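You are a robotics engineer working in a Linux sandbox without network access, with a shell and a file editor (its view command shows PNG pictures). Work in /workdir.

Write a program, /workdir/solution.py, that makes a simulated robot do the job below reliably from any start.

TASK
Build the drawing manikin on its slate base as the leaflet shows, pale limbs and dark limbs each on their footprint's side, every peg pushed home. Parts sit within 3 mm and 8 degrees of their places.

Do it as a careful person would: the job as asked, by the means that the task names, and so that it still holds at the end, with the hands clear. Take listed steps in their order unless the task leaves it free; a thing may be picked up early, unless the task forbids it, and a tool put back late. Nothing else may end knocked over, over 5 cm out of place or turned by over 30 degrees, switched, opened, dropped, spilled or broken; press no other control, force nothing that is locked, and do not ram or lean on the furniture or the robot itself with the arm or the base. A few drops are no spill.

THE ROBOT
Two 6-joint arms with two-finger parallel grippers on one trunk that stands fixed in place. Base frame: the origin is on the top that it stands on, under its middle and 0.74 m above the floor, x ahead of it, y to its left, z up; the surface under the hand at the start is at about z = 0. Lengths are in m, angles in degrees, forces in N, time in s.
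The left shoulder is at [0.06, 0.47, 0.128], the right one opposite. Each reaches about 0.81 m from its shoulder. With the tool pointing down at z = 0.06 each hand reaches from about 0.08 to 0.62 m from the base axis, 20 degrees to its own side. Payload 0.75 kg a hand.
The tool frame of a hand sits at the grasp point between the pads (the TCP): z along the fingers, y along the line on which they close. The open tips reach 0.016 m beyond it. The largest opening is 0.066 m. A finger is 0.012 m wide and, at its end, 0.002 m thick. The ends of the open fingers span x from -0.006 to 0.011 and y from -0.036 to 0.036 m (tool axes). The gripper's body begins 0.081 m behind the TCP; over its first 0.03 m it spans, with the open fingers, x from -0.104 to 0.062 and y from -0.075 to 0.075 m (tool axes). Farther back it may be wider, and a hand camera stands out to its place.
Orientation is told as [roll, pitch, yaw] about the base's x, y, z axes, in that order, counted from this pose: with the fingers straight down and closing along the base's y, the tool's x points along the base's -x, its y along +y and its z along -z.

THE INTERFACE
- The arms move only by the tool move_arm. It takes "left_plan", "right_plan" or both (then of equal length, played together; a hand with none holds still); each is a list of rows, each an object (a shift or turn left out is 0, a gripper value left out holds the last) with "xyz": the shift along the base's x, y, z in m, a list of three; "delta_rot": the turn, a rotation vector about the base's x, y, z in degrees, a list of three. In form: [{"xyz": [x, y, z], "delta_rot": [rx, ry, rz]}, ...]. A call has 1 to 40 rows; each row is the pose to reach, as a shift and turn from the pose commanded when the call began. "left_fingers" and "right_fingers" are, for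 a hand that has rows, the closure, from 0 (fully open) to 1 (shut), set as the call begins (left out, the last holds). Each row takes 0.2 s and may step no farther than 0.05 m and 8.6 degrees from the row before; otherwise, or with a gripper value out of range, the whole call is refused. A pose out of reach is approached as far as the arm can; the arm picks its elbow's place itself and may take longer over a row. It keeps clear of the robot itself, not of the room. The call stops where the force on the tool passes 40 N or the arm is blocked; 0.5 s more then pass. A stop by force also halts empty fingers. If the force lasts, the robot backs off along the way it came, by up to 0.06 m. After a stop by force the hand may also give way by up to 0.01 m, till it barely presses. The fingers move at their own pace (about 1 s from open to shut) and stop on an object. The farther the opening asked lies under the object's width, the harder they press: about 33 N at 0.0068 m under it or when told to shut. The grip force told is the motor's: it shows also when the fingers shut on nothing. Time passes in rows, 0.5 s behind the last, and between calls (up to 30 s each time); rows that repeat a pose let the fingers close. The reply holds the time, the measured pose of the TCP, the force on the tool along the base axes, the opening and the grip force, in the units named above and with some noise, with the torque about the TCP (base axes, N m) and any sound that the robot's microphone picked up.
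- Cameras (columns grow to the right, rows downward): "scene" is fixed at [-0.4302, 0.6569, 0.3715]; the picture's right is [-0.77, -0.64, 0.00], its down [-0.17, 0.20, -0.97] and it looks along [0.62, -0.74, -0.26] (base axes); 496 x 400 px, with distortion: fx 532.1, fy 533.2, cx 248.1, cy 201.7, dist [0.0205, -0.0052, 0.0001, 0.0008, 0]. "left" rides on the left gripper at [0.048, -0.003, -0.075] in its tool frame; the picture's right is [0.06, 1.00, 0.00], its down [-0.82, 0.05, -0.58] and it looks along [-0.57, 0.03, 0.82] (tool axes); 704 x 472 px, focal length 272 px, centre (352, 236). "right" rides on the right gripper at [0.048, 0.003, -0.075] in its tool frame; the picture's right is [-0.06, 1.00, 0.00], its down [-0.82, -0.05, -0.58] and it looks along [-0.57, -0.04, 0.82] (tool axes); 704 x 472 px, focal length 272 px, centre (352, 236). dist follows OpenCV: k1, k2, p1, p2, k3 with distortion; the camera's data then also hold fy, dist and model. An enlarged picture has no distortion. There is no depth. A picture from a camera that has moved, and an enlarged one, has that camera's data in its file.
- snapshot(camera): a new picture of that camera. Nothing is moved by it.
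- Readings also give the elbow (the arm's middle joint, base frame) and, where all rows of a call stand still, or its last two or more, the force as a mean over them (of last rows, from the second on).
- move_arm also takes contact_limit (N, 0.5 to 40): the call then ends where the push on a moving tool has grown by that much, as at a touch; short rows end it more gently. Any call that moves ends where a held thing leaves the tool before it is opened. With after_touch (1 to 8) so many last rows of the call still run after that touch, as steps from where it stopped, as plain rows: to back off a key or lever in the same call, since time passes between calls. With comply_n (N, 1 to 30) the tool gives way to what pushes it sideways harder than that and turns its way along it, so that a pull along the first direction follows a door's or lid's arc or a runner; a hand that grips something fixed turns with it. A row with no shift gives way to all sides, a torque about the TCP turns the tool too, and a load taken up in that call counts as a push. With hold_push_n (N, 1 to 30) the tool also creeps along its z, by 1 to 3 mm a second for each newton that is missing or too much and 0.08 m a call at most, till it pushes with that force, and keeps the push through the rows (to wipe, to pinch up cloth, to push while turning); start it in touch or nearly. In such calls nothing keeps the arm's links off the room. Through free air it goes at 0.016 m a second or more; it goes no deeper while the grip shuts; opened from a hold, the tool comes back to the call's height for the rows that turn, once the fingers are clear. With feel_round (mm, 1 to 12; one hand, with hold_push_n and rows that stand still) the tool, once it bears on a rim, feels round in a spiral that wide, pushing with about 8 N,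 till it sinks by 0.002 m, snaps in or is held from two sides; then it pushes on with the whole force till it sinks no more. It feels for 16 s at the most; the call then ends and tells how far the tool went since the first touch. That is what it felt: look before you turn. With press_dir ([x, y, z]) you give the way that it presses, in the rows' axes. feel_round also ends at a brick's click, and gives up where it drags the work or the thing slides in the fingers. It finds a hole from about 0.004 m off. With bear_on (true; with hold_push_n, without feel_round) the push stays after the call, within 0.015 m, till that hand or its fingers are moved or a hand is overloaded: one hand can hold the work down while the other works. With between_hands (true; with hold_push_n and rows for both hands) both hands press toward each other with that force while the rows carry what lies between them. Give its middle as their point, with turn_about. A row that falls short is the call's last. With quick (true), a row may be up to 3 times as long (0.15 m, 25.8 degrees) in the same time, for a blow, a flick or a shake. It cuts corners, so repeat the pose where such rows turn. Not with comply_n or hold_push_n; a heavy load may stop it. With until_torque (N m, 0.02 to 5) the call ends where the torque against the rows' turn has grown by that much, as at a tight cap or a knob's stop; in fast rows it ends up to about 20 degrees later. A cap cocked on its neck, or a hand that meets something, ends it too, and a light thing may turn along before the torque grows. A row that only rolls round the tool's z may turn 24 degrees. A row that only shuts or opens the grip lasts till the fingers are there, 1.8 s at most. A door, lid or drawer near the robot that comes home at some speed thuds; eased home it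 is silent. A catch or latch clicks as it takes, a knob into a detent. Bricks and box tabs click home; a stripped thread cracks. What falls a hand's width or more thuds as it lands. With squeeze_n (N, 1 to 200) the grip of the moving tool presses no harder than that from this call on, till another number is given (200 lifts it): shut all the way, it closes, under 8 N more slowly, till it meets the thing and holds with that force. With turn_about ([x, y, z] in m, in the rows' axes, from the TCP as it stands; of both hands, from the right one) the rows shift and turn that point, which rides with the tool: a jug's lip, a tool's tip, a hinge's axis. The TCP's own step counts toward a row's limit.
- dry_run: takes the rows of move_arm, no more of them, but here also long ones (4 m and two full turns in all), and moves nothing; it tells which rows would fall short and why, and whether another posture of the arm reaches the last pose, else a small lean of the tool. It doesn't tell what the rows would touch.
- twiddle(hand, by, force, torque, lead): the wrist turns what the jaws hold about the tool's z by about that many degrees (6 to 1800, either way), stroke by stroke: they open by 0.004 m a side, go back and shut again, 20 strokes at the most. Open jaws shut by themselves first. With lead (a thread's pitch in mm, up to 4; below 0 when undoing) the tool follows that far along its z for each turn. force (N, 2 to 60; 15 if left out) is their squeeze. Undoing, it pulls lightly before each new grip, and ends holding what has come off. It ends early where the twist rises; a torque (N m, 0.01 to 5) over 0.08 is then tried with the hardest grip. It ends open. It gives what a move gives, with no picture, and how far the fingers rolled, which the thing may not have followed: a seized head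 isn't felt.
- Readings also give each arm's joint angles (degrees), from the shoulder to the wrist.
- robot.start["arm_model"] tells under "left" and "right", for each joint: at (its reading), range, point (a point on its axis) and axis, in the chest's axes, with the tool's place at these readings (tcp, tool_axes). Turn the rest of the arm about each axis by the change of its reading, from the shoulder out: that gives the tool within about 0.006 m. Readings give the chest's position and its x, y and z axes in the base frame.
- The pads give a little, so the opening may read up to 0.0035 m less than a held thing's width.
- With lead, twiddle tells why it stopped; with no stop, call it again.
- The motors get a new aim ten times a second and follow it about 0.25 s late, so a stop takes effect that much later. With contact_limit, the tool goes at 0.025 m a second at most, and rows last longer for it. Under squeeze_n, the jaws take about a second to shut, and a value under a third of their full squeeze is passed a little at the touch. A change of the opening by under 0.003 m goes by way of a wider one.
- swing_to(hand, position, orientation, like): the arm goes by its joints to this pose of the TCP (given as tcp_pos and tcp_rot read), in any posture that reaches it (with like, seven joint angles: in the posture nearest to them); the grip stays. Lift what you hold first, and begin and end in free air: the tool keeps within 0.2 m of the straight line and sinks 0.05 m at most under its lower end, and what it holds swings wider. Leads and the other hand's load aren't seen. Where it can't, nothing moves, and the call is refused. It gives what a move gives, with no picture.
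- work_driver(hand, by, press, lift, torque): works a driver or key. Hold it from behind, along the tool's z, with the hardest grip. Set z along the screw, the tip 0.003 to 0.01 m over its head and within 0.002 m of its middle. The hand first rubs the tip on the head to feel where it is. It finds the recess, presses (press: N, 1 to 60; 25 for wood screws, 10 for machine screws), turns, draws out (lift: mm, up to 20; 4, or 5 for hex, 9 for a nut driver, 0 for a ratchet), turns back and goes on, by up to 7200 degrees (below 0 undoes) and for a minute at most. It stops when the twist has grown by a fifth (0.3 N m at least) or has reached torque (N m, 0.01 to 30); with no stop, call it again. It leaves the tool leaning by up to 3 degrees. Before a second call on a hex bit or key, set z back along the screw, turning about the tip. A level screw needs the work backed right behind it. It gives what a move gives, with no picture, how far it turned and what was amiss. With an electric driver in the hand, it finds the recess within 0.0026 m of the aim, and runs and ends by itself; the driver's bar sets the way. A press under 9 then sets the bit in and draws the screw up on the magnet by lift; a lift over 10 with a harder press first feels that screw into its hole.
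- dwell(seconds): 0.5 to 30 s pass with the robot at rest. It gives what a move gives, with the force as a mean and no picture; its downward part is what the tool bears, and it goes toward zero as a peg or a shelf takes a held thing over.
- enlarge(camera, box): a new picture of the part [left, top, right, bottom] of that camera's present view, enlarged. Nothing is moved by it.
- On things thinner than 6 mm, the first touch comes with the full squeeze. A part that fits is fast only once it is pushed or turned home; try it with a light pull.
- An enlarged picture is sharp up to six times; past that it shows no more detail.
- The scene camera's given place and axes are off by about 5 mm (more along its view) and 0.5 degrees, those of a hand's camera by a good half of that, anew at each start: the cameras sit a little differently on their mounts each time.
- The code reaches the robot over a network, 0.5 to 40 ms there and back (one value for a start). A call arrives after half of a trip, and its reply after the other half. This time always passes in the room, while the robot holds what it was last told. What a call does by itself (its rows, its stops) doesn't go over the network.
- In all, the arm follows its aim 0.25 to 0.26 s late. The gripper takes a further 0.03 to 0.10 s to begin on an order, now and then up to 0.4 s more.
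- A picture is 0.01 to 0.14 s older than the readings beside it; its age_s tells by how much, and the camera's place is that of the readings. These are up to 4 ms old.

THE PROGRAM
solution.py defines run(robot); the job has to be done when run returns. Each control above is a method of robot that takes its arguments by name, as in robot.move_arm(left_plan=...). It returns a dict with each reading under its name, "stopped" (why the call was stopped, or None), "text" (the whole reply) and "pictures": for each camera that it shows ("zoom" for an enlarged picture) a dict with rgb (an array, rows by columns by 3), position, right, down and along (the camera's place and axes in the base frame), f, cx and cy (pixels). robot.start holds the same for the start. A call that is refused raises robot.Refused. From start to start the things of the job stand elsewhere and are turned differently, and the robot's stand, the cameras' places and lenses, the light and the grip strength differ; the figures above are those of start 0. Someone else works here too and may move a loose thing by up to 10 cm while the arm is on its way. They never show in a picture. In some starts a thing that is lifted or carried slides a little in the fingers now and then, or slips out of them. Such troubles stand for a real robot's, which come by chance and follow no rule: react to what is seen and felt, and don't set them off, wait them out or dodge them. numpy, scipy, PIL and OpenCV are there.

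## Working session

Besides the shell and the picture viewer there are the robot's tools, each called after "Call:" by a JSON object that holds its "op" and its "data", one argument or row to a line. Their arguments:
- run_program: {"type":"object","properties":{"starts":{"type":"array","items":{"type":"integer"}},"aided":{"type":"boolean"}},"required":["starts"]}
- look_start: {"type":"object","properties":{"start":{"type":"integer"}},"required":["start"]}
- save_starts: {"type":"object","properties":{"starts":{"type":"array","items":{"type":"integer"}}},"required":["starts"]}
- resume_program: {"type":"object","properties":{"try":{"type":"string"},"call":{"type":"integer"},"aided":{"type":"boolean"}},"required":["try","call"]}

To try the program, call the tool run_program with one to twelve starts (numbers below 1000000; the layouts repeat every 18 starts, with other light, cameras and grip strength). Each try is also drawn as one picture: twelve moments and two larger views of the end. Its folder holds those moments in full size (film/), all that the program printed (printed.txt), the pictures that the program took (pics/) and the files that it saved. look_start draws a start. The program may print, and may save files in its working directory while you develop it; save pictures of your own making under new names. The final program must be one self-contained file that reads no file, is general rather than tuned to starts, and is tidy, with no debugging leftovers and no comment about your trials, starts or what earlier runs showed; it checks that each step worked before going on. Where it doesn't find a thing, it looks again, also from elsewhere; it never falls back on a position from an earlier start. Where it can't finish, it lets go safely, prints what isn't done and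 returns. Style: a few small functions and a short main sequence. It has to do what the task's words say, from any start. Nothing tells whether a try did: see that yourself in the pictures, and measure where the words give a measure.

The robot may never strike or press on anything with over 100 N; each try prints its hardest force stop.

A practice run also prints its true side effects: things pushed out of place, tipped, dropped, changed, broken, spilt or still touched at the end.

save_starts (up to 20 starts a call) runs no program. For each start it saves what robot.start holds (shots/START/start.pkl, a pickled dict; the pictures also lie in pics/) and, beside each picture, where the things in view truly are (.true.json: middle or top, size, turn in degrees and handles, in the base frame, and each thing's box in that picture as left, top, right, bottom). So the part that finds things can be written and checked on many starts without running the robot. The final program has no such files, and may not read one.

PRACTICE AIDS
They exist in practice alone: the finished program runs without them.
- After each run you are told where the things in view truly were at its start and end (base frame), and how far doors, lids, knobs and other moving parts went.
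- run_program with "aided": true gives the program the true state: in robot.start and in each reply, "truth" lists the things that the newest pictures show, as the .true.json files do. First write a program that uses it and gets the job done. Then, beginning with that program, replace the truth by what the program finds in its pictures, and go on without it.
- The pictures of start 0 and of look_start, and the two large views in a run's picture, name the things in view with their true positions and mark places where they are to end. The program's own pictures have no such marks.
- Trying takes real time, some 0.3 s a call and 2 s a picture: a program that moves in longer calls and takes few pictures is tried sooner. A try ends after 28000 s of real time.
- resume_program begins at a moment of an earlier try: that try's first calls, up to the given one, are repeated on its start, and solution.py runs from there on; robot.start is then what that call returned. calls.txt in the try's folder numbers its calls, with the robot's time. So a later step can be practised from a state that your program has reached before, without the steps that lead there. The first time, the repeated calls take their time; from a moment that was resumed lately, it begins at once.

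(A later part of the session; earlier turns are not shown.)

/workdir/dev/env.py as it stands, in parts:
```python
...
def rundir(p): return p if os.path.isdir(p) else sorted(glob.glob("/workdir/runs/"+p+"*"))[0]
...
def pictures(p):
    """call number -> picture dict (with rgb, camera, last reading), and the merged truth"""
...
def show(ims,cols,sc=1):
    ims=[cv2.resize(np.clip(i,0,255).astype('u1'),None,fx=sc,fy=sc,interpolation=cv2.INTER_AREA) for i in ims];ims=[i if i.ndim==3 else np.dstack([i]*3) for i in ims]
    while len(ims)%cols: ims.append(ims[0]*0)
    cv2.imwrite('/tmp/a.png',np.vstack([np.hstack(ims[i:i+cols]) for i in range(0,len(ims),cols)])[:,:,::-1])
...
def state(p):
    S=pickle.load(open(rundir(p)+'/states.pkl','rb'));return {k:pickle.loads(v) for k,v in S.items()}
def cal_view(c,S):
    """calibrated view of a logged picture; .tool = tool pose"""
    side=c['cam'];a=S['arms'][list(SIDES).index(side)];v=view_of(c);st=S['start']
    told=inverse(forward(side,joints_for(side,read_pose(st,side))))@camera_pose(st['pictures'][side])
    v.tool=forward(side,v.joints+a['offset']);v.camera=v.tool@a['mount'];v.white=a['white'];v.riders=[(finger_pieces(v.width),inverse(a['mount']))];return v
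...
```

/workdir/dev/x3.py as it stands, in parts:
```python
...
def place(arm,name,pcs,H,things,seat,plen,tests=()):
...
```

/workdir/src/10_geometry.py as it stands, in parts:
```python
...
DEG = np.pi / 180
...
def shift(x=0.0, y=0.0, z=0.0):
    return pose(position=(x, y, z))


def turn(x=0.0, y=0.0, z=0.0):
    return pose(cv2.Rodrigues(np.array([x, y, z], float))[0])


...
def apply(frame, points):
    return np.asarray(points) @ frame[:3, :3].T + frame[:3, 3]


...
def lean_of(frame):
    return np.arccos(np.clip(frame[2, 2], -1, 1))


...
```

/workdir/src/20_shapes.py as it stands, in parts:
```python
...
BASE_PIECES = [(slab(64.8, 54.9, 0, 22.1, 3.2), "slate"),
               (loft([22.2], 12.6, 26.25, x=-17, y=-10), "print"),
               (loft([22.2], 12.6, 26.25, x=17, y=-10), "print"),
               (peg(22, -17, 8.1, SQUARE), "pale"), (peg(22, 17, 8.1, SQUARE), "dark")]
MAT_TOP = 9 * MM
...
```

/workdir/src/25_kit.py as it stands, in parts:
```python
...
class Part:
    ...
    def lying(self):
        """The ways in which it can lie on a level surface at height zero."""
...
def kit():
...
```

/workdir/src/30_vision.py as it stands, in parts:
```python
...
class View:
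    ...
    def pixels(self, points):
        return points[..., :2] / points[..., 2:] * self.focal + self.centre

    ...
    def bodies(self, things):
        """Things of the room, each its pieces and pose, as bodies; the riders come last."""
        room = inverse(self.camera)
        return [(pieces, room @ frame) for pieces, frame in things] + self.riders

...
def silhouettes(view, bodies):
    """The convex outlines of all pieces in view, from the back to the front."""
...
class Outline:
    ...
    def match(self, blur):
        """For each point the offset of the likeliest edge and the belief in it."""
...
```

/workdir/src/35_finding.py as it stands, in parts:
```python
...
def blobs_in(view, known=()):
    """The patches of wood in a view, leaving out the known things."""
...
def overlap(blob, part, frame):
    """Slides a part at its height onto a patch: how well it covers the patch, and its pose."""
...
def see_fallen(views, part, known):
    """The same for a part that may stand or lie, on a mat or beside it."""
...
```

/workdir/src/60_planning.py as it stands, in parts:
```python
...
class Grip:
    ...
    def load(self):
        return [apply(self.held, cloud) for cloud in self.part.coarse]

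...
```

Call:
{"op": "run_program", "data": {
  "starts": [4,5,6,8,10,13],
  "aided": true
}}

```text
start 4: the program ran to its end; ended at 754 s after 442 calls; force stops 0; side effects: none; picture: runs/036_start4/film.png
truly, at the start (base frame, m): manikin base middle [0.17, 0.041, 0.015], turned -73.0 degrees; pale manikin upper arm middle [0.1, 0.257, 0.022], turned 89.0 degrees; pale manikin forearm middle [0.153, 0.182, 0.042], turned -91.0 degrees; pale manikin hand middle [0.045, 0.257, 0.028], turned -91.0 degrees; dark manikin upper arm middle [0.148, -0.207, 0.022], turned -83.0 degrees; dark manikin forearm middle [0.193, -0.127, 0.042], turned -83.0 degrees; dark manikin hand middle [0.093, -0.213, 0.028], turned 97.0 degrees; manikin pelvis middle [0.207, 0.321, 0.039], turned -91.0 degrees; pale manikin foot middle [0.033, 0.19, 0.027], turned -91.0 degrees; pale manikin shin middle [0.17, 0.246, 0.051], turned -91.0 degrees; pale manikin thigh middle [0.218, 0.185, 0.053], turned -91.0 degrees; dark manikin foot middle [0.075, -0.147, 0.027], turned -83.0 degrees; dark manikin shin middle [0.216, -0.19, 0.051], turned -83.0 degrees; dark manikin thigh middle [0.258, -0.124, 0.053], turned -83.0 degrees; manikin chest middle [0.26, -0.26, 0.045], turned 7.0 degrees; manikin neck middle [0.047, 0.33, 0.023], turned -91.0 degrees
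truly, at the end (base frame, m): manikin base middle [0.17, 0.041, 0.015], turned -73.0 degrees; pale manikin upper arm middle [0.098, 0.255, 0.022], turned 87.0 degrees; pale manikin forearm middle [0.102, 0.155, 0.017], turned 93.0 degrees; pale manikin hand middle [0.044, 0.274, 0.028], turned -91.0 degrees; dark manikin upper arm middle [0.147, -0.274, 0.022], turned -83.0 degrees; dark manikin forearm middle [0.122, -0.075, 0.008], turned 123.0 degrees; dark manikin hand middle [0.096, -0.254, 0.028], turned 97.0 degrees; manikin pelvis middle [0.206, 0.331, 0.039], turned -91.0 degrees; pale manikin foot middle [0.04, 0.191, 0.027], turned -94.0 degrees; pale manikin shin middle [0.147, 0.2, 0.02], turned -38.0 degrees; pale manikin thigh middle [0.199, 0.256, 0.023], turned -155.0 degrees; dark manikin foot middle [0.098, -0.049, 0.008], turned -43.0 degrees; dark manikin shin middle [0.145, -0.214, 0.02], turned 97.0 degrees; dark manikin thigh middle [0.204, -0.172, 0.023], turned 5.0 degrees; manikin chest middle [0.277, -0.197, 0.028], turned 24.0 degrees; manikin neck middle [0.031, 0.309, 0.023], turned -90.0 degrees
the dark upper arm is not where it was

start 5: the program ran to its end; ended at 657 s after 394 calls; force stops 0; side effects: none; picture: runs/036_start5/film.png
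truly, at the start (base frame, m): manikin base middle [0.18, 0.04, 0.015], turned -102.0 degrees; pale manikin upper arm middle [0.09, 0.264, 0.022], turned 95.0 degrees; pale manikin forearm middle [0.151, 0.195, 0.042], turned -85.0 degrees; pale manikin hand middle [0.035, 0.258, 0.028], turned -85.0 degrees; dark manikin upper arm middle [0.15, -0.192, 0.022], turned -83.0 degrees; dark manikin forearm middle [0.196, -0.112, 0.042], turned -83.0 degrees; dark manikin hand middle [0.095, -0.197, 0.028], turned 97.0 degrees; manikin pelvis middle [0.189, 0.339, 0.039], turned -85.0 degrees; pale manikin foot middle [0.031, 0.19, 0.027], turned -85.0 degrees; pale manikin shin middle [0.16, 0.261, 0.051], turned -85.0 degrees; pale manikin thigh middle [0.215, 0.205, 0.053], turned -85.0 degrees; dark manikin foot middle [0.077, -0.132, 0.027], turned -83.0 degrees; dark manikin shin middle [0.218, -0.175, 0.051], turned -83.0 degrees; dark manikin thigh middle [0.261, -0.11, 0.053], turned -83.0 degrees; manikin chest middle [0.262, -0.246, 0.045], turned 7.0 degrees; manikin neck middle [0.029, 0.331, 0.023], turned -85.0 degrees
truly, at the end (base frame, m): manikin base middle [0.18, 0.04, 0.015], turned -102.0 degrees; pale manikin upper arm middle [0.089, 0.263, 0.022], turned 95.0 degrees; pale manikin forearm middle [0.086, 0.211, 0.017], turned -94.0 degrees; pale manikin hand middle [0.063, 0.287, 0.014], turned 15.0 degrees; dark manikin upper arm middle [0.152, -0.178, 0.022], turned -92.0 degrees; dark manikin forearm middle [0.143, -0.13, 0.017], turned -76.0 degrees; dark manikin hand middle [0.1, -0.222, 0.028], turned 97.0 degrees; manikin pelvis middle [0.189, 0.341, 0.039], turned -89.0 degrees; pale manikin foot middle [0.087, 0.193, 0.027],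 turned -87.0 degrees; pale manikin shin middle [0.157, 0.277, 0.051], turned -104.0 degrees; pale manikin thigh middle [0.208, 0.276, 0.023], turned -11.0 degrees; dark manikin foot middle [0.103, -0.154, 0.017], turned 115.0 degrees; dark manikin shin middle [0.213, -0.169, 0.052], turned -83.0 degrees; dark manikin thigh middle [0.347, -0.075, 0.014], turned -132.0 degrees; manikin chest middle [0.263, -0.197, 0.028], turned 16.0 degrees; manikin neck middle [-0.008, 0.308, 0.023], turned -96.0 degrees
the pale foot is not where it was
the dark shin is not where it was

start 6: the program ran to its end; ended at 681 s after 411 calls; force stops 0; side effects: none; picture: runs/036_start6/film.png
truly, at the start (base frame, m): manikin base middle [0.204, 0.044, 0.015], turned -77.0 degrees; pale manikin upper arm middle [0.102, 0.266, 0.022], turned 102.0 degrees; pale manikin forearm middle [0.171, 0.206, 0.042], turned -78.0 degrees; pale manikin hand middle [0.048, 0.253, 0.028], turned -78.0 degrees; dark manikin forearm middle [0.158, -0.142, 0.042], turned -90.0 degrees; dark manikin hand middle [0.048, -0.214, 0.028], turned 90.0 degrees; manikin pelvis middle [0.19, 0.353, 0.039], turned -78.0 degrees; pale manikin foot middle [0.052, 0.185, 0.027], turned -78.0 degrees; pale manikin shin middle [0.172, 0.272, 0.051], turned -78.0 degrees; pale manikin thigh middle [0.233, 0.224, 0.053], turned -78.0 degrees; dark manikin foot middle [0.038, -0.147, 0.027], turned -90.0 degrees; dark manikin shin middle [0.173, -0.207, 0.051], turned -90.0 degrees; dark manikin thigh middle [0.223, -0.146, 0.053], turned -90.0 degrees; manikin chest middle [0.208, -0.281, 0.045], turned 0.0 degrees; manikin neck middle [0.033, 0.324, 0.023], turned -78.0 degrees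; manikin head middle [0.048, -0.287, 0.031], turned -90.0 degrees
truly, at the end (base frame, m): manikin base middle [0.204, 0.044, 0.015], turned -77.0 degrees; pale manikin upper arm middle [0.101, 0.265, 0.022], turned 102.0 degrees; pale manikin forearm middle [0.125, 0.201, 0.017], turned -88.0 degrees; pale manikin hand middle [0.046, 0.272, 0.028], turned -77.0 degrees; dark manikin upper arm middle [0.104, -0.239, 0.022], turned -90.0 degrees; dark manikin forearm middle [0.037, 0.104, 0.008], turned -40.0 degrees; dark manikin hand middle [0.048, -0.213, 0.028], turned 90.0 degrees; manikin pelvis middle [0.19, 0.352, 0.039], turned -77.0 degrees; pale manikin foot middle [0.059, 0.184, 0.027], turned -57.0 degrees; pale manikin shin middle [0.162, 0.287, 0.051], turned -61.0 degrees; pale manikin thigh middle [0.225, 0.286, 0.023], turned -65.0 degrees; dark manikin foot middle [0.047, -0.146, 0.027], turned -103.0 degrees; dark manikin shin middle [0.173, -0.206, 0.051], turned -90.0 degrees; dark manikin thigh middle [0.226, -0.213, 0.023], turned -100.0 degrees; manikin chest middle [0.242, -0.281, 0.045], turned 0.0 degrees; manikin neck middle [0.015, 0.323, 0.023], turned -74.0 degrees

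start 8: the program ran to its end; ended at 765 s after 459 calls; force stops 0; side effects: none; picture: runs/036_start8/film.png
truly, at the start (base frame, m): manikin base middle [0.176, 0.009, 0.015], turned -107.0 degrees; pale manikin upper arm middle [0.11, 0.235, 0.022], turned 96.0 degrees; pale manikin forearm middle [0.172, 0.167, 0.042], turned -84.0 degrees; pale manikin hand middle [0.056, 0.228, 0.028], turned -84.0 degrees; dark manikin upper arm middle [0.131, -0.204, 0.022], turned -95.0 degrees; dark manikin forearm middle [0.192, -0.135, 0.042], turned -95.0 degrees; dark manikin hand middle [0.076, -0.198, 0.028], turned 85.0 degrees; manikin pelvis middle [0.208, 0.311, 0.039], turned -84.0 degrees; pale manikin foot middle [0.053, 0.16, 0.027], turned -84.0 degrees; pale manikin shin middle [0.181, 0.233, 0.051], turned -84.0 degrees; pale manikin thigh middle [0.237, 0.178, 0.053], turned -84.0 degrees; dark manikin foot middle [0.072, -0.13, 0.027], turned -95.0 degrees; dark manikin shin middle [0.201, -0.201, 0.051], turned -95.0 degrees; dark manikin thigh middle [0.256, -0.145, 0.053], turned -95.0 degrees; manikin chest middle [0.23, -0.279, 0.045], turned -5.0 degrees; manikin neck middle [0.048, 0.3, 0.023], turned -84.0 degrees
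truly, at the end (base frame, m): manikin base middle [0.176, 0.009, 0.015], turned -107.0 degrees; pale manikin upper arm middle [0.113, 0.214, 0.022], turned 79.0 degrees; pale manikin forearm middle [0.128, 0.151, 0.017], turned -69.0 degrees; pale manikin hand middle [0.054, 0.252, 0.028], turned -84.0 degrees; dark manikin upper arm middle [0.125, -0.206, 0.022], turned -107.0 degrees; dark manikin forearm middle [0.14, -0.152, 0.017], turned -68.0 degrees; dark manikin hand middle [0.073, -0.214, 0.028], turned 84.0 degrees; manikin pelvis middle [0.209, 0.312, 0.039], turned -85.0 degrees; pale manikin foot middle [0.062, 0.186, 0.017], turned 137.0 degrees; pale manikin shin middle [0.152, 0.279, 0.02], turned -120.0 degrees; pale manikin thigh middle [0.237, 0.267, 0.023], turned -116.0 degrees; dark manikin foot middle [0.077, -0.131, 0.027], turned -90.0 degrees; dark manikin shin middle [0.155, -0.227, 0.02], turned -30.0 degrees; dark manikin thigh middle [0.253, -0.197, 0.023], turned 161.0 degrees; manikin chest middle [0.244, -0.28, 0.045], turned -4.0 degrees; manikin neck middle [0.066, 0.301, 0.023], turned -77.0 degrees

start 10: the program ran to its end; ended at 792 s after 467 calls; force stops 0; side effects: none; picture: runs/036_start10/film.png
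truly, at the start (base frame, m): manikin base middle [0.162, -0.059, 0.015], turned -102.0 degrees; pale manikin upper arm middle [0.137, 0.212, 0.022], turned 81.0 degrees; pale manikin forearm middle [0.18, 0.131, 0.042], turned -99.0 degrees; pale manikin hand middle [0.083, 0.219, 0.028], turned -99.0 degrees; dark manikin upper arm middle [0.128, -0.281, 0.022], turned -95.0 degrees; dark manikin forearm middle [0.189, -0.212, 0.042], turned -95.0 degrees; dark manikin hand middle [0.073, -0.274, 0.028], turned 85.0 degrees; manikin pelvis middle [0.251, 0.261, 0.039], turned -99.0 degrees; pale manikin foot middle [0.062, 0.155, 0.027], turned -99.0 degrees; pale manikin shin middle [0.205, 0.193, 0.051], turned -99.0 degrees; pale manikin thigh middle [0.245, 0.125, 0.053], turned -99.0 degrees; dark manikin foot middle [0.069, -0.207, 0.027], turned -95.0 degrees; dark manikin shin middle [0.198, -0.278, 0.051], turned -95.0 degrees; dark manikin thigh middle [0.253, -0.223, 0.053], turned -95.0 degrees; manikin chest middle [0.227, -0.356, 0.045], turned -5.0 degrees; manikin neck middle [0.094, 0.291, 0.023], turned -99.0 degrees
truly, at the end (base frame, m): manikin base middle [0.162, -0.059, 0.015], turned -102.0 degrees; pale manikin upper arm middle [0.14, 0.227, 0.022], turned 71.0 degrees; pale manikin forearm middle [0.153, 0.174, 0.017], turned -176.0 degrees; pale manikin hand middle [0.091, 0.255, 0.028], turned -98.0 degrees; dark manikin upper arm middle [0.125, -0.264, 0.022], turned -106.0 degrees; dark manikin forearm middle [0.179, -0.21, 0.042], turned -95.0 degrees; dark manikin hand middle [0.067, -0.357, 0.016], turned 64.0 degrees; manikin pelvis middle [0.25, 0.274, 0.039], turned -100.0 degrees; pale manikin foot middle [0.056,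 0.152, 0.027], turned -86.0 degrees; pale manikin shin middle [0.176, 0.266, 0.02], turned -155.0 degrees; pale manikin thigh middle [0.235, 0.14, 0.053], turned -85.0 degrees; dark manikin foot middle [0.079, -0.205, 0.027], turned -94.0 degrees; dark manikin shin middle [0.188, -0.292, 0.051], turned -76.0 degrees; dark manikin thigh middle [0.323, -0.277, 0.014], turned 34.0 degrees; manikin chest middle [0.234, -0.356, 0.045], turned -5.0 degrees; manikin neck middle [0.128, 0.303, 0.023], turned -100.0 degrees

start 13: the program ran to its end; ended at 671 s after 394 calls; force stops 0; side effects: none; picture: runs/036_start13/film.png
truly, at the start (base frame, m): manikin base middle [0.158, -0.014, 0.015], turned -71.0 degrees; pale manikin upper arm middle [0.141, 0.25, 0.022], turned 91.0 degrees; pale manikin forearm middle [0.197, 0.177, 0.042], turned -89.0 degrees; pale manikin hand middle [0.086, 0.247, 0.028], turned -89.0 degrees; dark manikin forearm middle [0.141, -0.175, 0.042], turned -85.0 degrees; dark manikin hand middle [0.038, -0.256, 0.028], turned 95.0 degrees; manikin pelvis middle [0.245, 0.317, 0.039], turned -89.0 degrees; pale manikin foot middle [0.077, 0.18, 0.027], turned -89.0 degrees; pale manikin shin middle [0.211, 0.242, 0.051], turned -89.0 degrees; pale manikin thigh middle [0.262, 0.182, 0.053], turned -89.0 degrees; dark manikin foot middle [0.022, -0.19, 0.027], turned -85.0 degrees; dark manikin shin middle [0.162, -0.239, 0.051], turned -85.0 degrees; dark manikin thigh middle [0.206, -0.175, 0.053], turned -85.0 degrees; manikin chest middle [0.203, -0.31, 0.045], turned 5.0 degrees; manikin neck middle [0.085, 0.32, 0.023], turned -89.0 degrees; manikin head middle [0.044, -0.329, 0.031], turned -85.0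 degrees
truly, at the end (base frame, m): manikin base middle [0.158, -0.014, 0.015], turned -71.0 degrees; pale manikin upper arm middle [0.141, 0.251, 0.022], turned 91.0 degrees; pale manikin forearm middle [0.157, 0.177, 0.017], turned -88.0 degrees; pale manikin hand middle [0.086, 0.264, 0.028], turned -90.0 degrees; dark manikin upper arm middle [0.093, -0.253, 0.022], turned -85.0 degrees; dark manikin forearm middle [0.096, -0.178, 0.017], turned -87.0 degrees; dark manikin hand middle [0.038, -0.255, 0.028], turned 95.0 degrees; manikin pelvis middle [0.247, 0.329, 0.039], turned -90.0 degrees; pale manikin foot middle [0.081, 0.182, 0.027], turned -78.0 degrees; pale manikin shin middle [0.211, 0.242, 0.051], turned -89.0 degrees; pale manikin thigh middle [0.242, 0.247, 0.023], turned -116.0 degrees; dark manikin foot middle [0.033, -0.189, 0.027], turned -99.0 degrees; dark manikin shin middle [0.127, -0.283, 0.02], turned 84.0 degrees; dark manikin thigh middle [0.196, -0.273, 0.023], turned 114.0 degrees; manikin chest middle [0.219, -0.307, 0.045], turned 21.0 degrees; manikin neck middle [0.109, 0.326, 0.023], turned -89.0 degrees
```

```bash
cd /workdir && cat > dev/fallen.py <<'E'
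# offline check of see_fallen on the drop experiment: python3 dev/fallen.py run...
exec(open('/workdir/dev/env.py').read())
import time
def dbg(*a): pass
def cases(run):
    S=state(run);pics,truth,D=pictures(run);name=None;out=[];survey=[]
    for line in open(rundir(run)+'/dbg.txt'):
        m=re.match(r'\[(\d+)\] (.*)',line)
        if not m: continue
        n,t=int(m[1]),m[2]
        if t.startswith('====='): name=' '.join(t.split()[1:-1])
        elif t.startswith('DROP'): out.append((name,[]))
        elif t.startswith('VIEW'): out[-1][1].append(n)
        elif t.startswith('SURVEY'): survey.append(n)
    return S[min(S)],pics,out,survey
def tname(p): return ('%s manikin %s'%(p.tone,p.kind)) if p.place[0,3] else 'manikin '+p.kind
if __name__=='__main__':
  for run in sys.argv[1:]:
    S,pics,out,survey=cases(run);parts={p.name:p for p in kit()};res={}
    for p,d in zip(parts.values(),S['parts']): p.pose=d['pose']
    for name,calls in out:
        part=parts[name];views=[cal_view(pics[c],S) for c in calls]
        if not views: continue
        known=[(BASE_PIECES,S['base'])]+[(p.pieces,p.pose) for p in parts.values() if p is not part and p.pose is not None]
        t0=time.time();frame,belief=see_fallen(views,part,known);t=pics[calls[-1]]['truth'][tname(part)]
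        if frame is None: print(run[-8:],name,calls,'NONE');continue
        V=np.vstack([c for c,_ in part.pieces]);e=(apply(frame,(V.min(0)+V.max(0))/2)-t['centre'])*1e3
        bad=np.abs(e).max()>8 or abs(lean_of(frame)/DEG-t['tilt'])>4 or belief<0.65
        print(run[-8:],name,calls,'belief %.2f lean %.0f true %d'%(belief,lean_of(frame)/DEG,t['tilt']),np.round(e,1),'%.0fs'%(time.time()-t0),'BAD' if bad else '',flush=True)
        part.pose=frame;res[name]=(calls,frame,known)
    pickle.dump(res,open('/tmp/fallen_%s.pkl'%os.path.basename(run),'wb'))
E
export OMP_NUM_THREADS=1; (timeout 560 python3 dev/fallen.py 036_start4 036_start5 036_start6 > /tmp/f1.txt 2>&1 & timeout 560 python3 dev/fallen.py 036_start8 036_start10 036_start13 > /tmp/f2.txt 2>&1; wait); cat /tmp/f1.txt /tmp/f2.txt | wc -l;  cat /tmp/f1.txt /tmp/f2.txt | grep -v "true 0 .*s $"
```

```text
82
6_start4 chest [173, 175, 177] belief 0.59 lean 88 true 82 [ 3.2 -1.3 -2.4] 2s BAD
6_start4 pale thigh [195, 197, 199] belief 0.87 lean 85 true 85 [ 5.5  0.  -1.7] 1s 
6_start4 pale forearm [256, 258, 260] belief 0.93 lean 92 true 92 [ 5.3 -0.4 -0.4] 1s 
6_start4 dark forearm [278, 280, 282] belief 0.59 lean 88 true 92 [10.6  5.5 -5.8] 1s BAD
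6_start4 dark foot [321, 323, 325] belief 0.86 lean 93 true 93 [ 6.4 -0.1  1.8] 3s 
6_start4 dark thigh [342, 344, 346] belief 0.73 lean 85 true 85 [ 3.1  0.2 -3.8] 1s 
6_start4 pale shin [365, 367, 369] belief 0.82 lean 83 true 84 [ 7.8  0.2 -1.3] 2s 
6_start5 pale hand [80, 82, 84] belief 0.85 lean 98 true 98 [-2.5  0.1 -2.3] 3s 
6_start5 pale thigh [101, 103, 105] belief 0.84 lean 85 true 85 [-4.3 -1.1 -0.7] 1s 
6_start5 pale forearm [144, 146, 148] NONE
6_start5 dark hand [166, 168, 170] belief 0.82 lean 0 true 0 [-8.3 -0.1 -1.3] 2s BAD
6_start5 dark forearm [188, 190, 192] belief 0.85 lean 92 true 92 [-6.9  0.2  0.2] 1s 
6_start5 chest [210, 212, 214] belief 0.91 lean 82 true 82 [-7.8 -1.3 -0.1] 3s 
6_start5 dark upper arm [231, 233, 235] belief 0.76 lean 110 true 0 [-10.7   0.7  -6.6] 2s BAD
6_start5 dark thigh [252, 254, 256] belief 0.84 lean 86 true 85 [-7.1 -1.7 -0.3] 1s 
6_start5 pale shin [290, 292, 294] belief 0.65 lean 0 true 0 [-4.4 -3.9 -0.8] 2s BAD
6_start5 dark foot [316, 318, 320] NONE
6_start6 pale forearm [71, 73, 75] belief 0.89 lean 92 true 92 [ 4.4 -2.1 -0.8] 1s 
6_start6 head [95, 97, 99] belief 0.93 lean 0 true 0 [-33.3  11.1   0.3] 1s BAD
6_start6 dark forearm [194, 196, 198] belief 0.81 lean 93 true 92 [ 5.4 -2.2 -0.8] 2s 
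6_start6 dark thigh [288, 290, 292] belief 0.69 lean 89 true 85 [ 5.4 -4.5 -0.1] 1s 
6_start6 pale thigh [356, 358, 360] belief 0.90 lean 85 true 85 [ 4.4 -3.9 -0.8] 1s 
6_start8 dark thigh [71, 73, 75] belief 0.73 lean 86 true 85 [-2.3 -0.3 -3.4] 1s 
6_start8 pale forearm [119, 121, 123] belief 0.91 lean 92 true 92 [-1.3  1.9  0.4] 1s 
6_start8 pale thigh [140, 142, 144] belief 0.88 lean 85 true 85 [-1.2  0.9  0.7] 1s 
6_start8 dark forearm [164, 166, 168] belief 0.88 lean 92 true 92 [-0.8  0.3 -0.3] 1s 
6_start8 pale shin [272, 274, 276] belief 0.81 lean 85 true 84 [-0.4  1.3  0.7] 1s 
6_start8 pale foot [316, 318, 320] belief 0.87 lean 99 true 99 [-1.5  2.4 -0.2] 4s 
6_start8 dark shin [382, 384, 386] belief 0.71 lean 87 true 84 [-0.8  2.2 -3.2] 1s 
_start10 pale shin [136, 138, 140] belief 0.92 lean 84 true 84 [-6.7  0.1  0.1] 1s 
_start10 dark thigh [258, 260, 262] belief 0.84 lean 85 true 85 [-4.9  1.  -2.5] 1s 
_start10 pale forearm [325, 327, 329] belief 0.86 lean 92 true 92 [-6.2  0.4 -0.4] 1s 
_start10 dark hand [411, 413, 415] belief 0.33 lean 0 true 97 [  4.2 -10.2   6.8] 1s BAD
_start13 pale thigh [70, 72, 74] belief 0.81 lean 84 true 85 [ 1.8 -0.5 -0.9] 1s 
_start13 pale forearm [96, 98, 100] belief 0.84 lean 93 true 92 [ 1.5 -0.5 -0.5] 1s 
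_start13 dark forearm [118, 120, 122] belief 0.72 lean 92 true 92 [ 4.1  0.5 -0.5] 1s 
_start13 dark shin [139, 141, 143] belief 0.62 lean 88 true 84 [ 5.6 -3.1 -0.2] 1s BAD
_start13 dark thigh [250, 252, 254] belief 0.62 lean 85 true 85 [ 7.1 -4.6 -2.8] 1s BAD
```

```bash
cd /workdir && cat > dev/fv.py <<'E'
# python3 dev/fv.py scale run:name ...   overlay + wood map of fallen cases
__name__='x';exec(open('/workdir/dev/fallen.py').read())
ims=[]
for a in sys.argv[2:]:
    run,name=a.split(':');run='036_start'+run;name=name.replace('_',' ');S,pics,out,_=cases(run);res=pickle.load(open('/tmp/fallen_%s.pkl'%run,'rb'));calls=dict(out)[name];part=PARTS[name]
    for c in calls:
        v=cal_view(pics[c],S)
        im=(255*(np.clip(v.image,0,255)/255)**.7).astype('u1')
        for tone,col in((1,(0,0,255)),(2,(255,0,255))):
            cv2.drawContours(im,cv2.findContours((v.wood==tone).astype('u1'),cv2.RETR_LIST,cv2.CHAIN_APPROX_NONE)[0],-1,col,1)
        if name in res:
            for n,t,c in silhouettes(v,v.bodies([(part.pieces,res[name][1])])[:1]): cv2.polylines(im,[np.round(v.pixels(c)).astype('i4')],True,(0,255,0),1)
        ims.append(cv2.resize(im,(704,472)))
show(ims,3,float(sys.argv[1]))
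E
python3 dev/fv.py 0.8 4:chest 4:dark_forearm 5:dark_upper_arm 5:dark_foot 10:dark_hand
```

```text
(no output)
```

View /tmp/a.png

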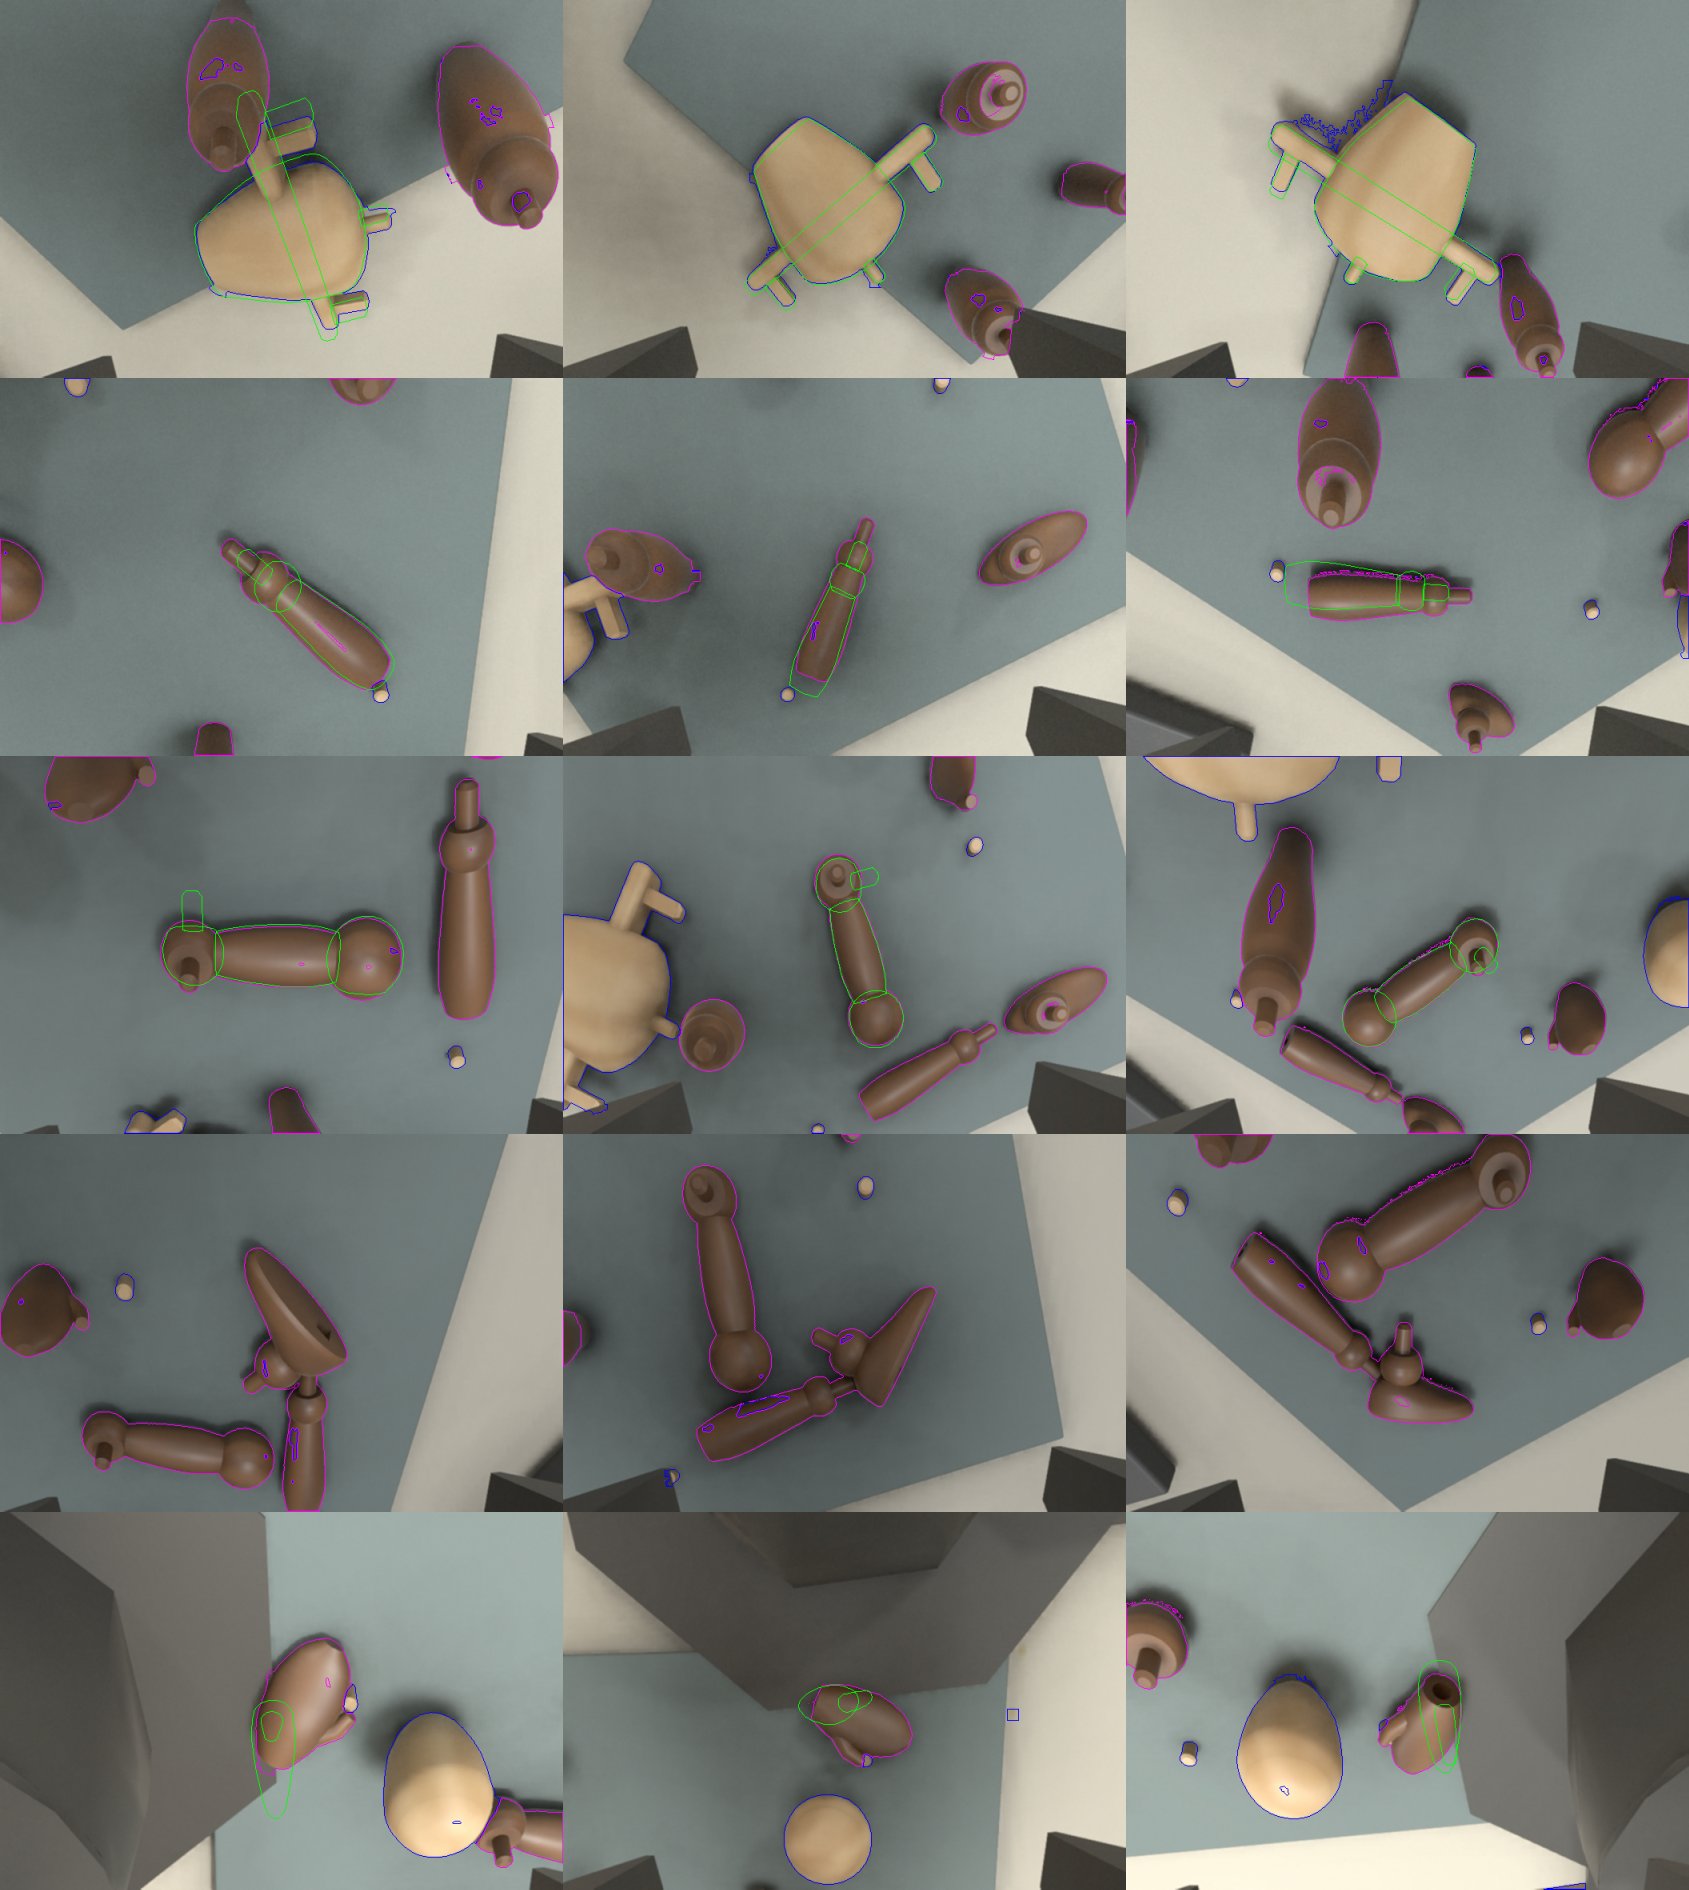

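```bash
cd /workdir && cat > /tmp/t.py <<'E'
__name__='x';exec(open('/workdir/dev/fallen.py').read())
for p in list(PARTS.values()):
    if p.tone=='pale': print(p.name,[(round(lean_of(w)/DEG),np.round(w[2,:3],2).tolist()) for w in p.lying()])
for run,name in (('036_start5','dark foot'),('036_start5','pale forearm'),('036_start10','dark hand')):
    S,pics,out,_=cases(run);calls=dict(out)[name];part=PARTS[name];views=[cal_view(pics[c],S) for c in calls]
    res=pickle.load(open('/tmp/fallen_%s.pkl'%run,'rb'));names=[n for n,c in out];i=names.index(name)
    known=[(PARTS[n].pieces,res[n][1]) for n in names[:i] if n in res]
    print(name,pics[calls[0]]['truth'][tname(part)])
    for v in views:
        for b in blobs_in(v,known):
            if b.area>3000: print(v.focal,b.area,b.tone,[round(max(overlap(b,part,turn(z=s*DEG)@shift(z=MAT_TOP/2)@r)[0] for s in range(0,360,st)),2) for r in part.lying() for st in (45,15)])
E
python3 /tmp/t.py
```

```text
pale foot [(93, [0.99, -0.09, -0.05]), (93, [-0.99, -0.09, -0.05]), (41, [-0.28, -0.59, 0.76]), (41, [0.28, -0.59, 0.76])]
pale shin [(89, [0.83, 0.56, 0.01])]
pale thigh [(90, [0.98, -0.2, -0.01])]
pelvis [(95, [-0.12, -0.99, -0.09])]
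chest [(93, [-0.13, 0.99, -0.05])]
neck [(97, [0.83, 0.55, -0.12]), (180, [-0.0, 0.0, -1.0])]
head [(84, [0.19, 0.97, 0.11])]
pale upper arm [(115, [-0.05, -0.9, -0.43]), (115, [-0.05, 0.9, -0.43])]
pale forearm [(92, [-0.56, 0.83, -0.04])]
pale hand [(98, [-0.1, -0.98, -0.14]), (98, [-0.1, 0.98, -0.14])]
dark foot {'name': 'dark manikin foot', 'centre': [0.103, -0.154, 0.017], 'size': [0.02, 0.047, 0.036], 'yaw': 115.0, 'tilt': 99, 'foot_top_z': [0.002, 0.032]}
790.0 16595 dark [np.float64(0.5), np.float64(0.5), np.float64(0.41), np.float64(0.44), np.float64(0.5), np.float64(0.51), np.float64(0.49), np.float64(0.49)]
696.6 14409 dark [np.float64(0.34), np.float64(0.34), np.float64(0.33), np.float64(0.34), np.float64(0.34), np.float64(0.38), np.float64(0.4), np.float64(0.4)]
674.6 13654 dark [np.float64(0.26), np.float64(0.26), np.float64(0.27), np.float64(0.28), np.float64(0.27), np.float64(0.3), np.float64(0.28), np.float64(0.29)]
674.6 3139 dark [np.float64(0.16), np.float64(0.17), np.float64(0.17), np.float64(0.18), np.float64(0.17), np.float64(0.17), np.float64(0.17), np.float64(0.17)]
pale forearm {'name': 'pale manikin forearm', 'centre': [0.086, 0.212, 0.017], 'size': [0.018, 0.018, 0.066], 'yaw': -94.0, 'tilt': 92, 'foot_top_z': [0.005, 0.029]}
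700.3 14900 pale [np.float64(0.44), np.float64(0.44)]
700.3 16918 pale [np.float64(0.56), np.float64(0.68)]
700.3 12850 pale [np.float64(0.44), np.float64(0.44)]
716.1 18051 pale [np.float64(0.4), np.float64(0.4)]
716.1 13398 pale [np.float64(0.54), np.float64(0.55)]
716.1 13251 pale [np.float64(0.6), np.float64(0.73)]
813.5 4234 pale [np.float64(0.46), np.float64(0.54)]
813.5 21592 pale [np.float64(0.56), np.float64(0.66)]
813.5 25589 pale [np.float64(0.41), np.float64(0.43)]
dark hand {'name': 'dark manikin hand', 'centre': [0.067, -0.357, 0.016], 'size': [0.028, 0.013, 0.038], 'yaw': 64.0, 'tilt': 97, 'foot_top_z': [0.004, 0.028]}
946.4 17979 pale [np.float64(0.51), np.float64(0.52), np.float64(0.52), np.float64(0.53)]
946.4 15138 dark [np.float64(0.74), np.float64(0.82), np.float64(0.79), np.float64(0.79)]
736.7 9851 pale [np.float64(0.68), np.float64(0.68), np.float64(0.68), np.float64(0.68)]
736.7 8934 dark [np.float64(0.78), np.float64(0.9), np.float64(0.84), np.float64(0.91)]
843.3 18095 pale [np.float64(0.5), np.float64(0.51), np.float64(0.51), np.float64(0.51)]
843.3 8484 dark [np.float64(0.79), np.float64(0.84), np.float64(0.83), np.float64(0.83)]
```

```bash
cd /workdir && python3 dev/fv.py 0.7 5:pale_forearm 13:dark_thigh 5:pale_shin
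```

```text
(no output)
```

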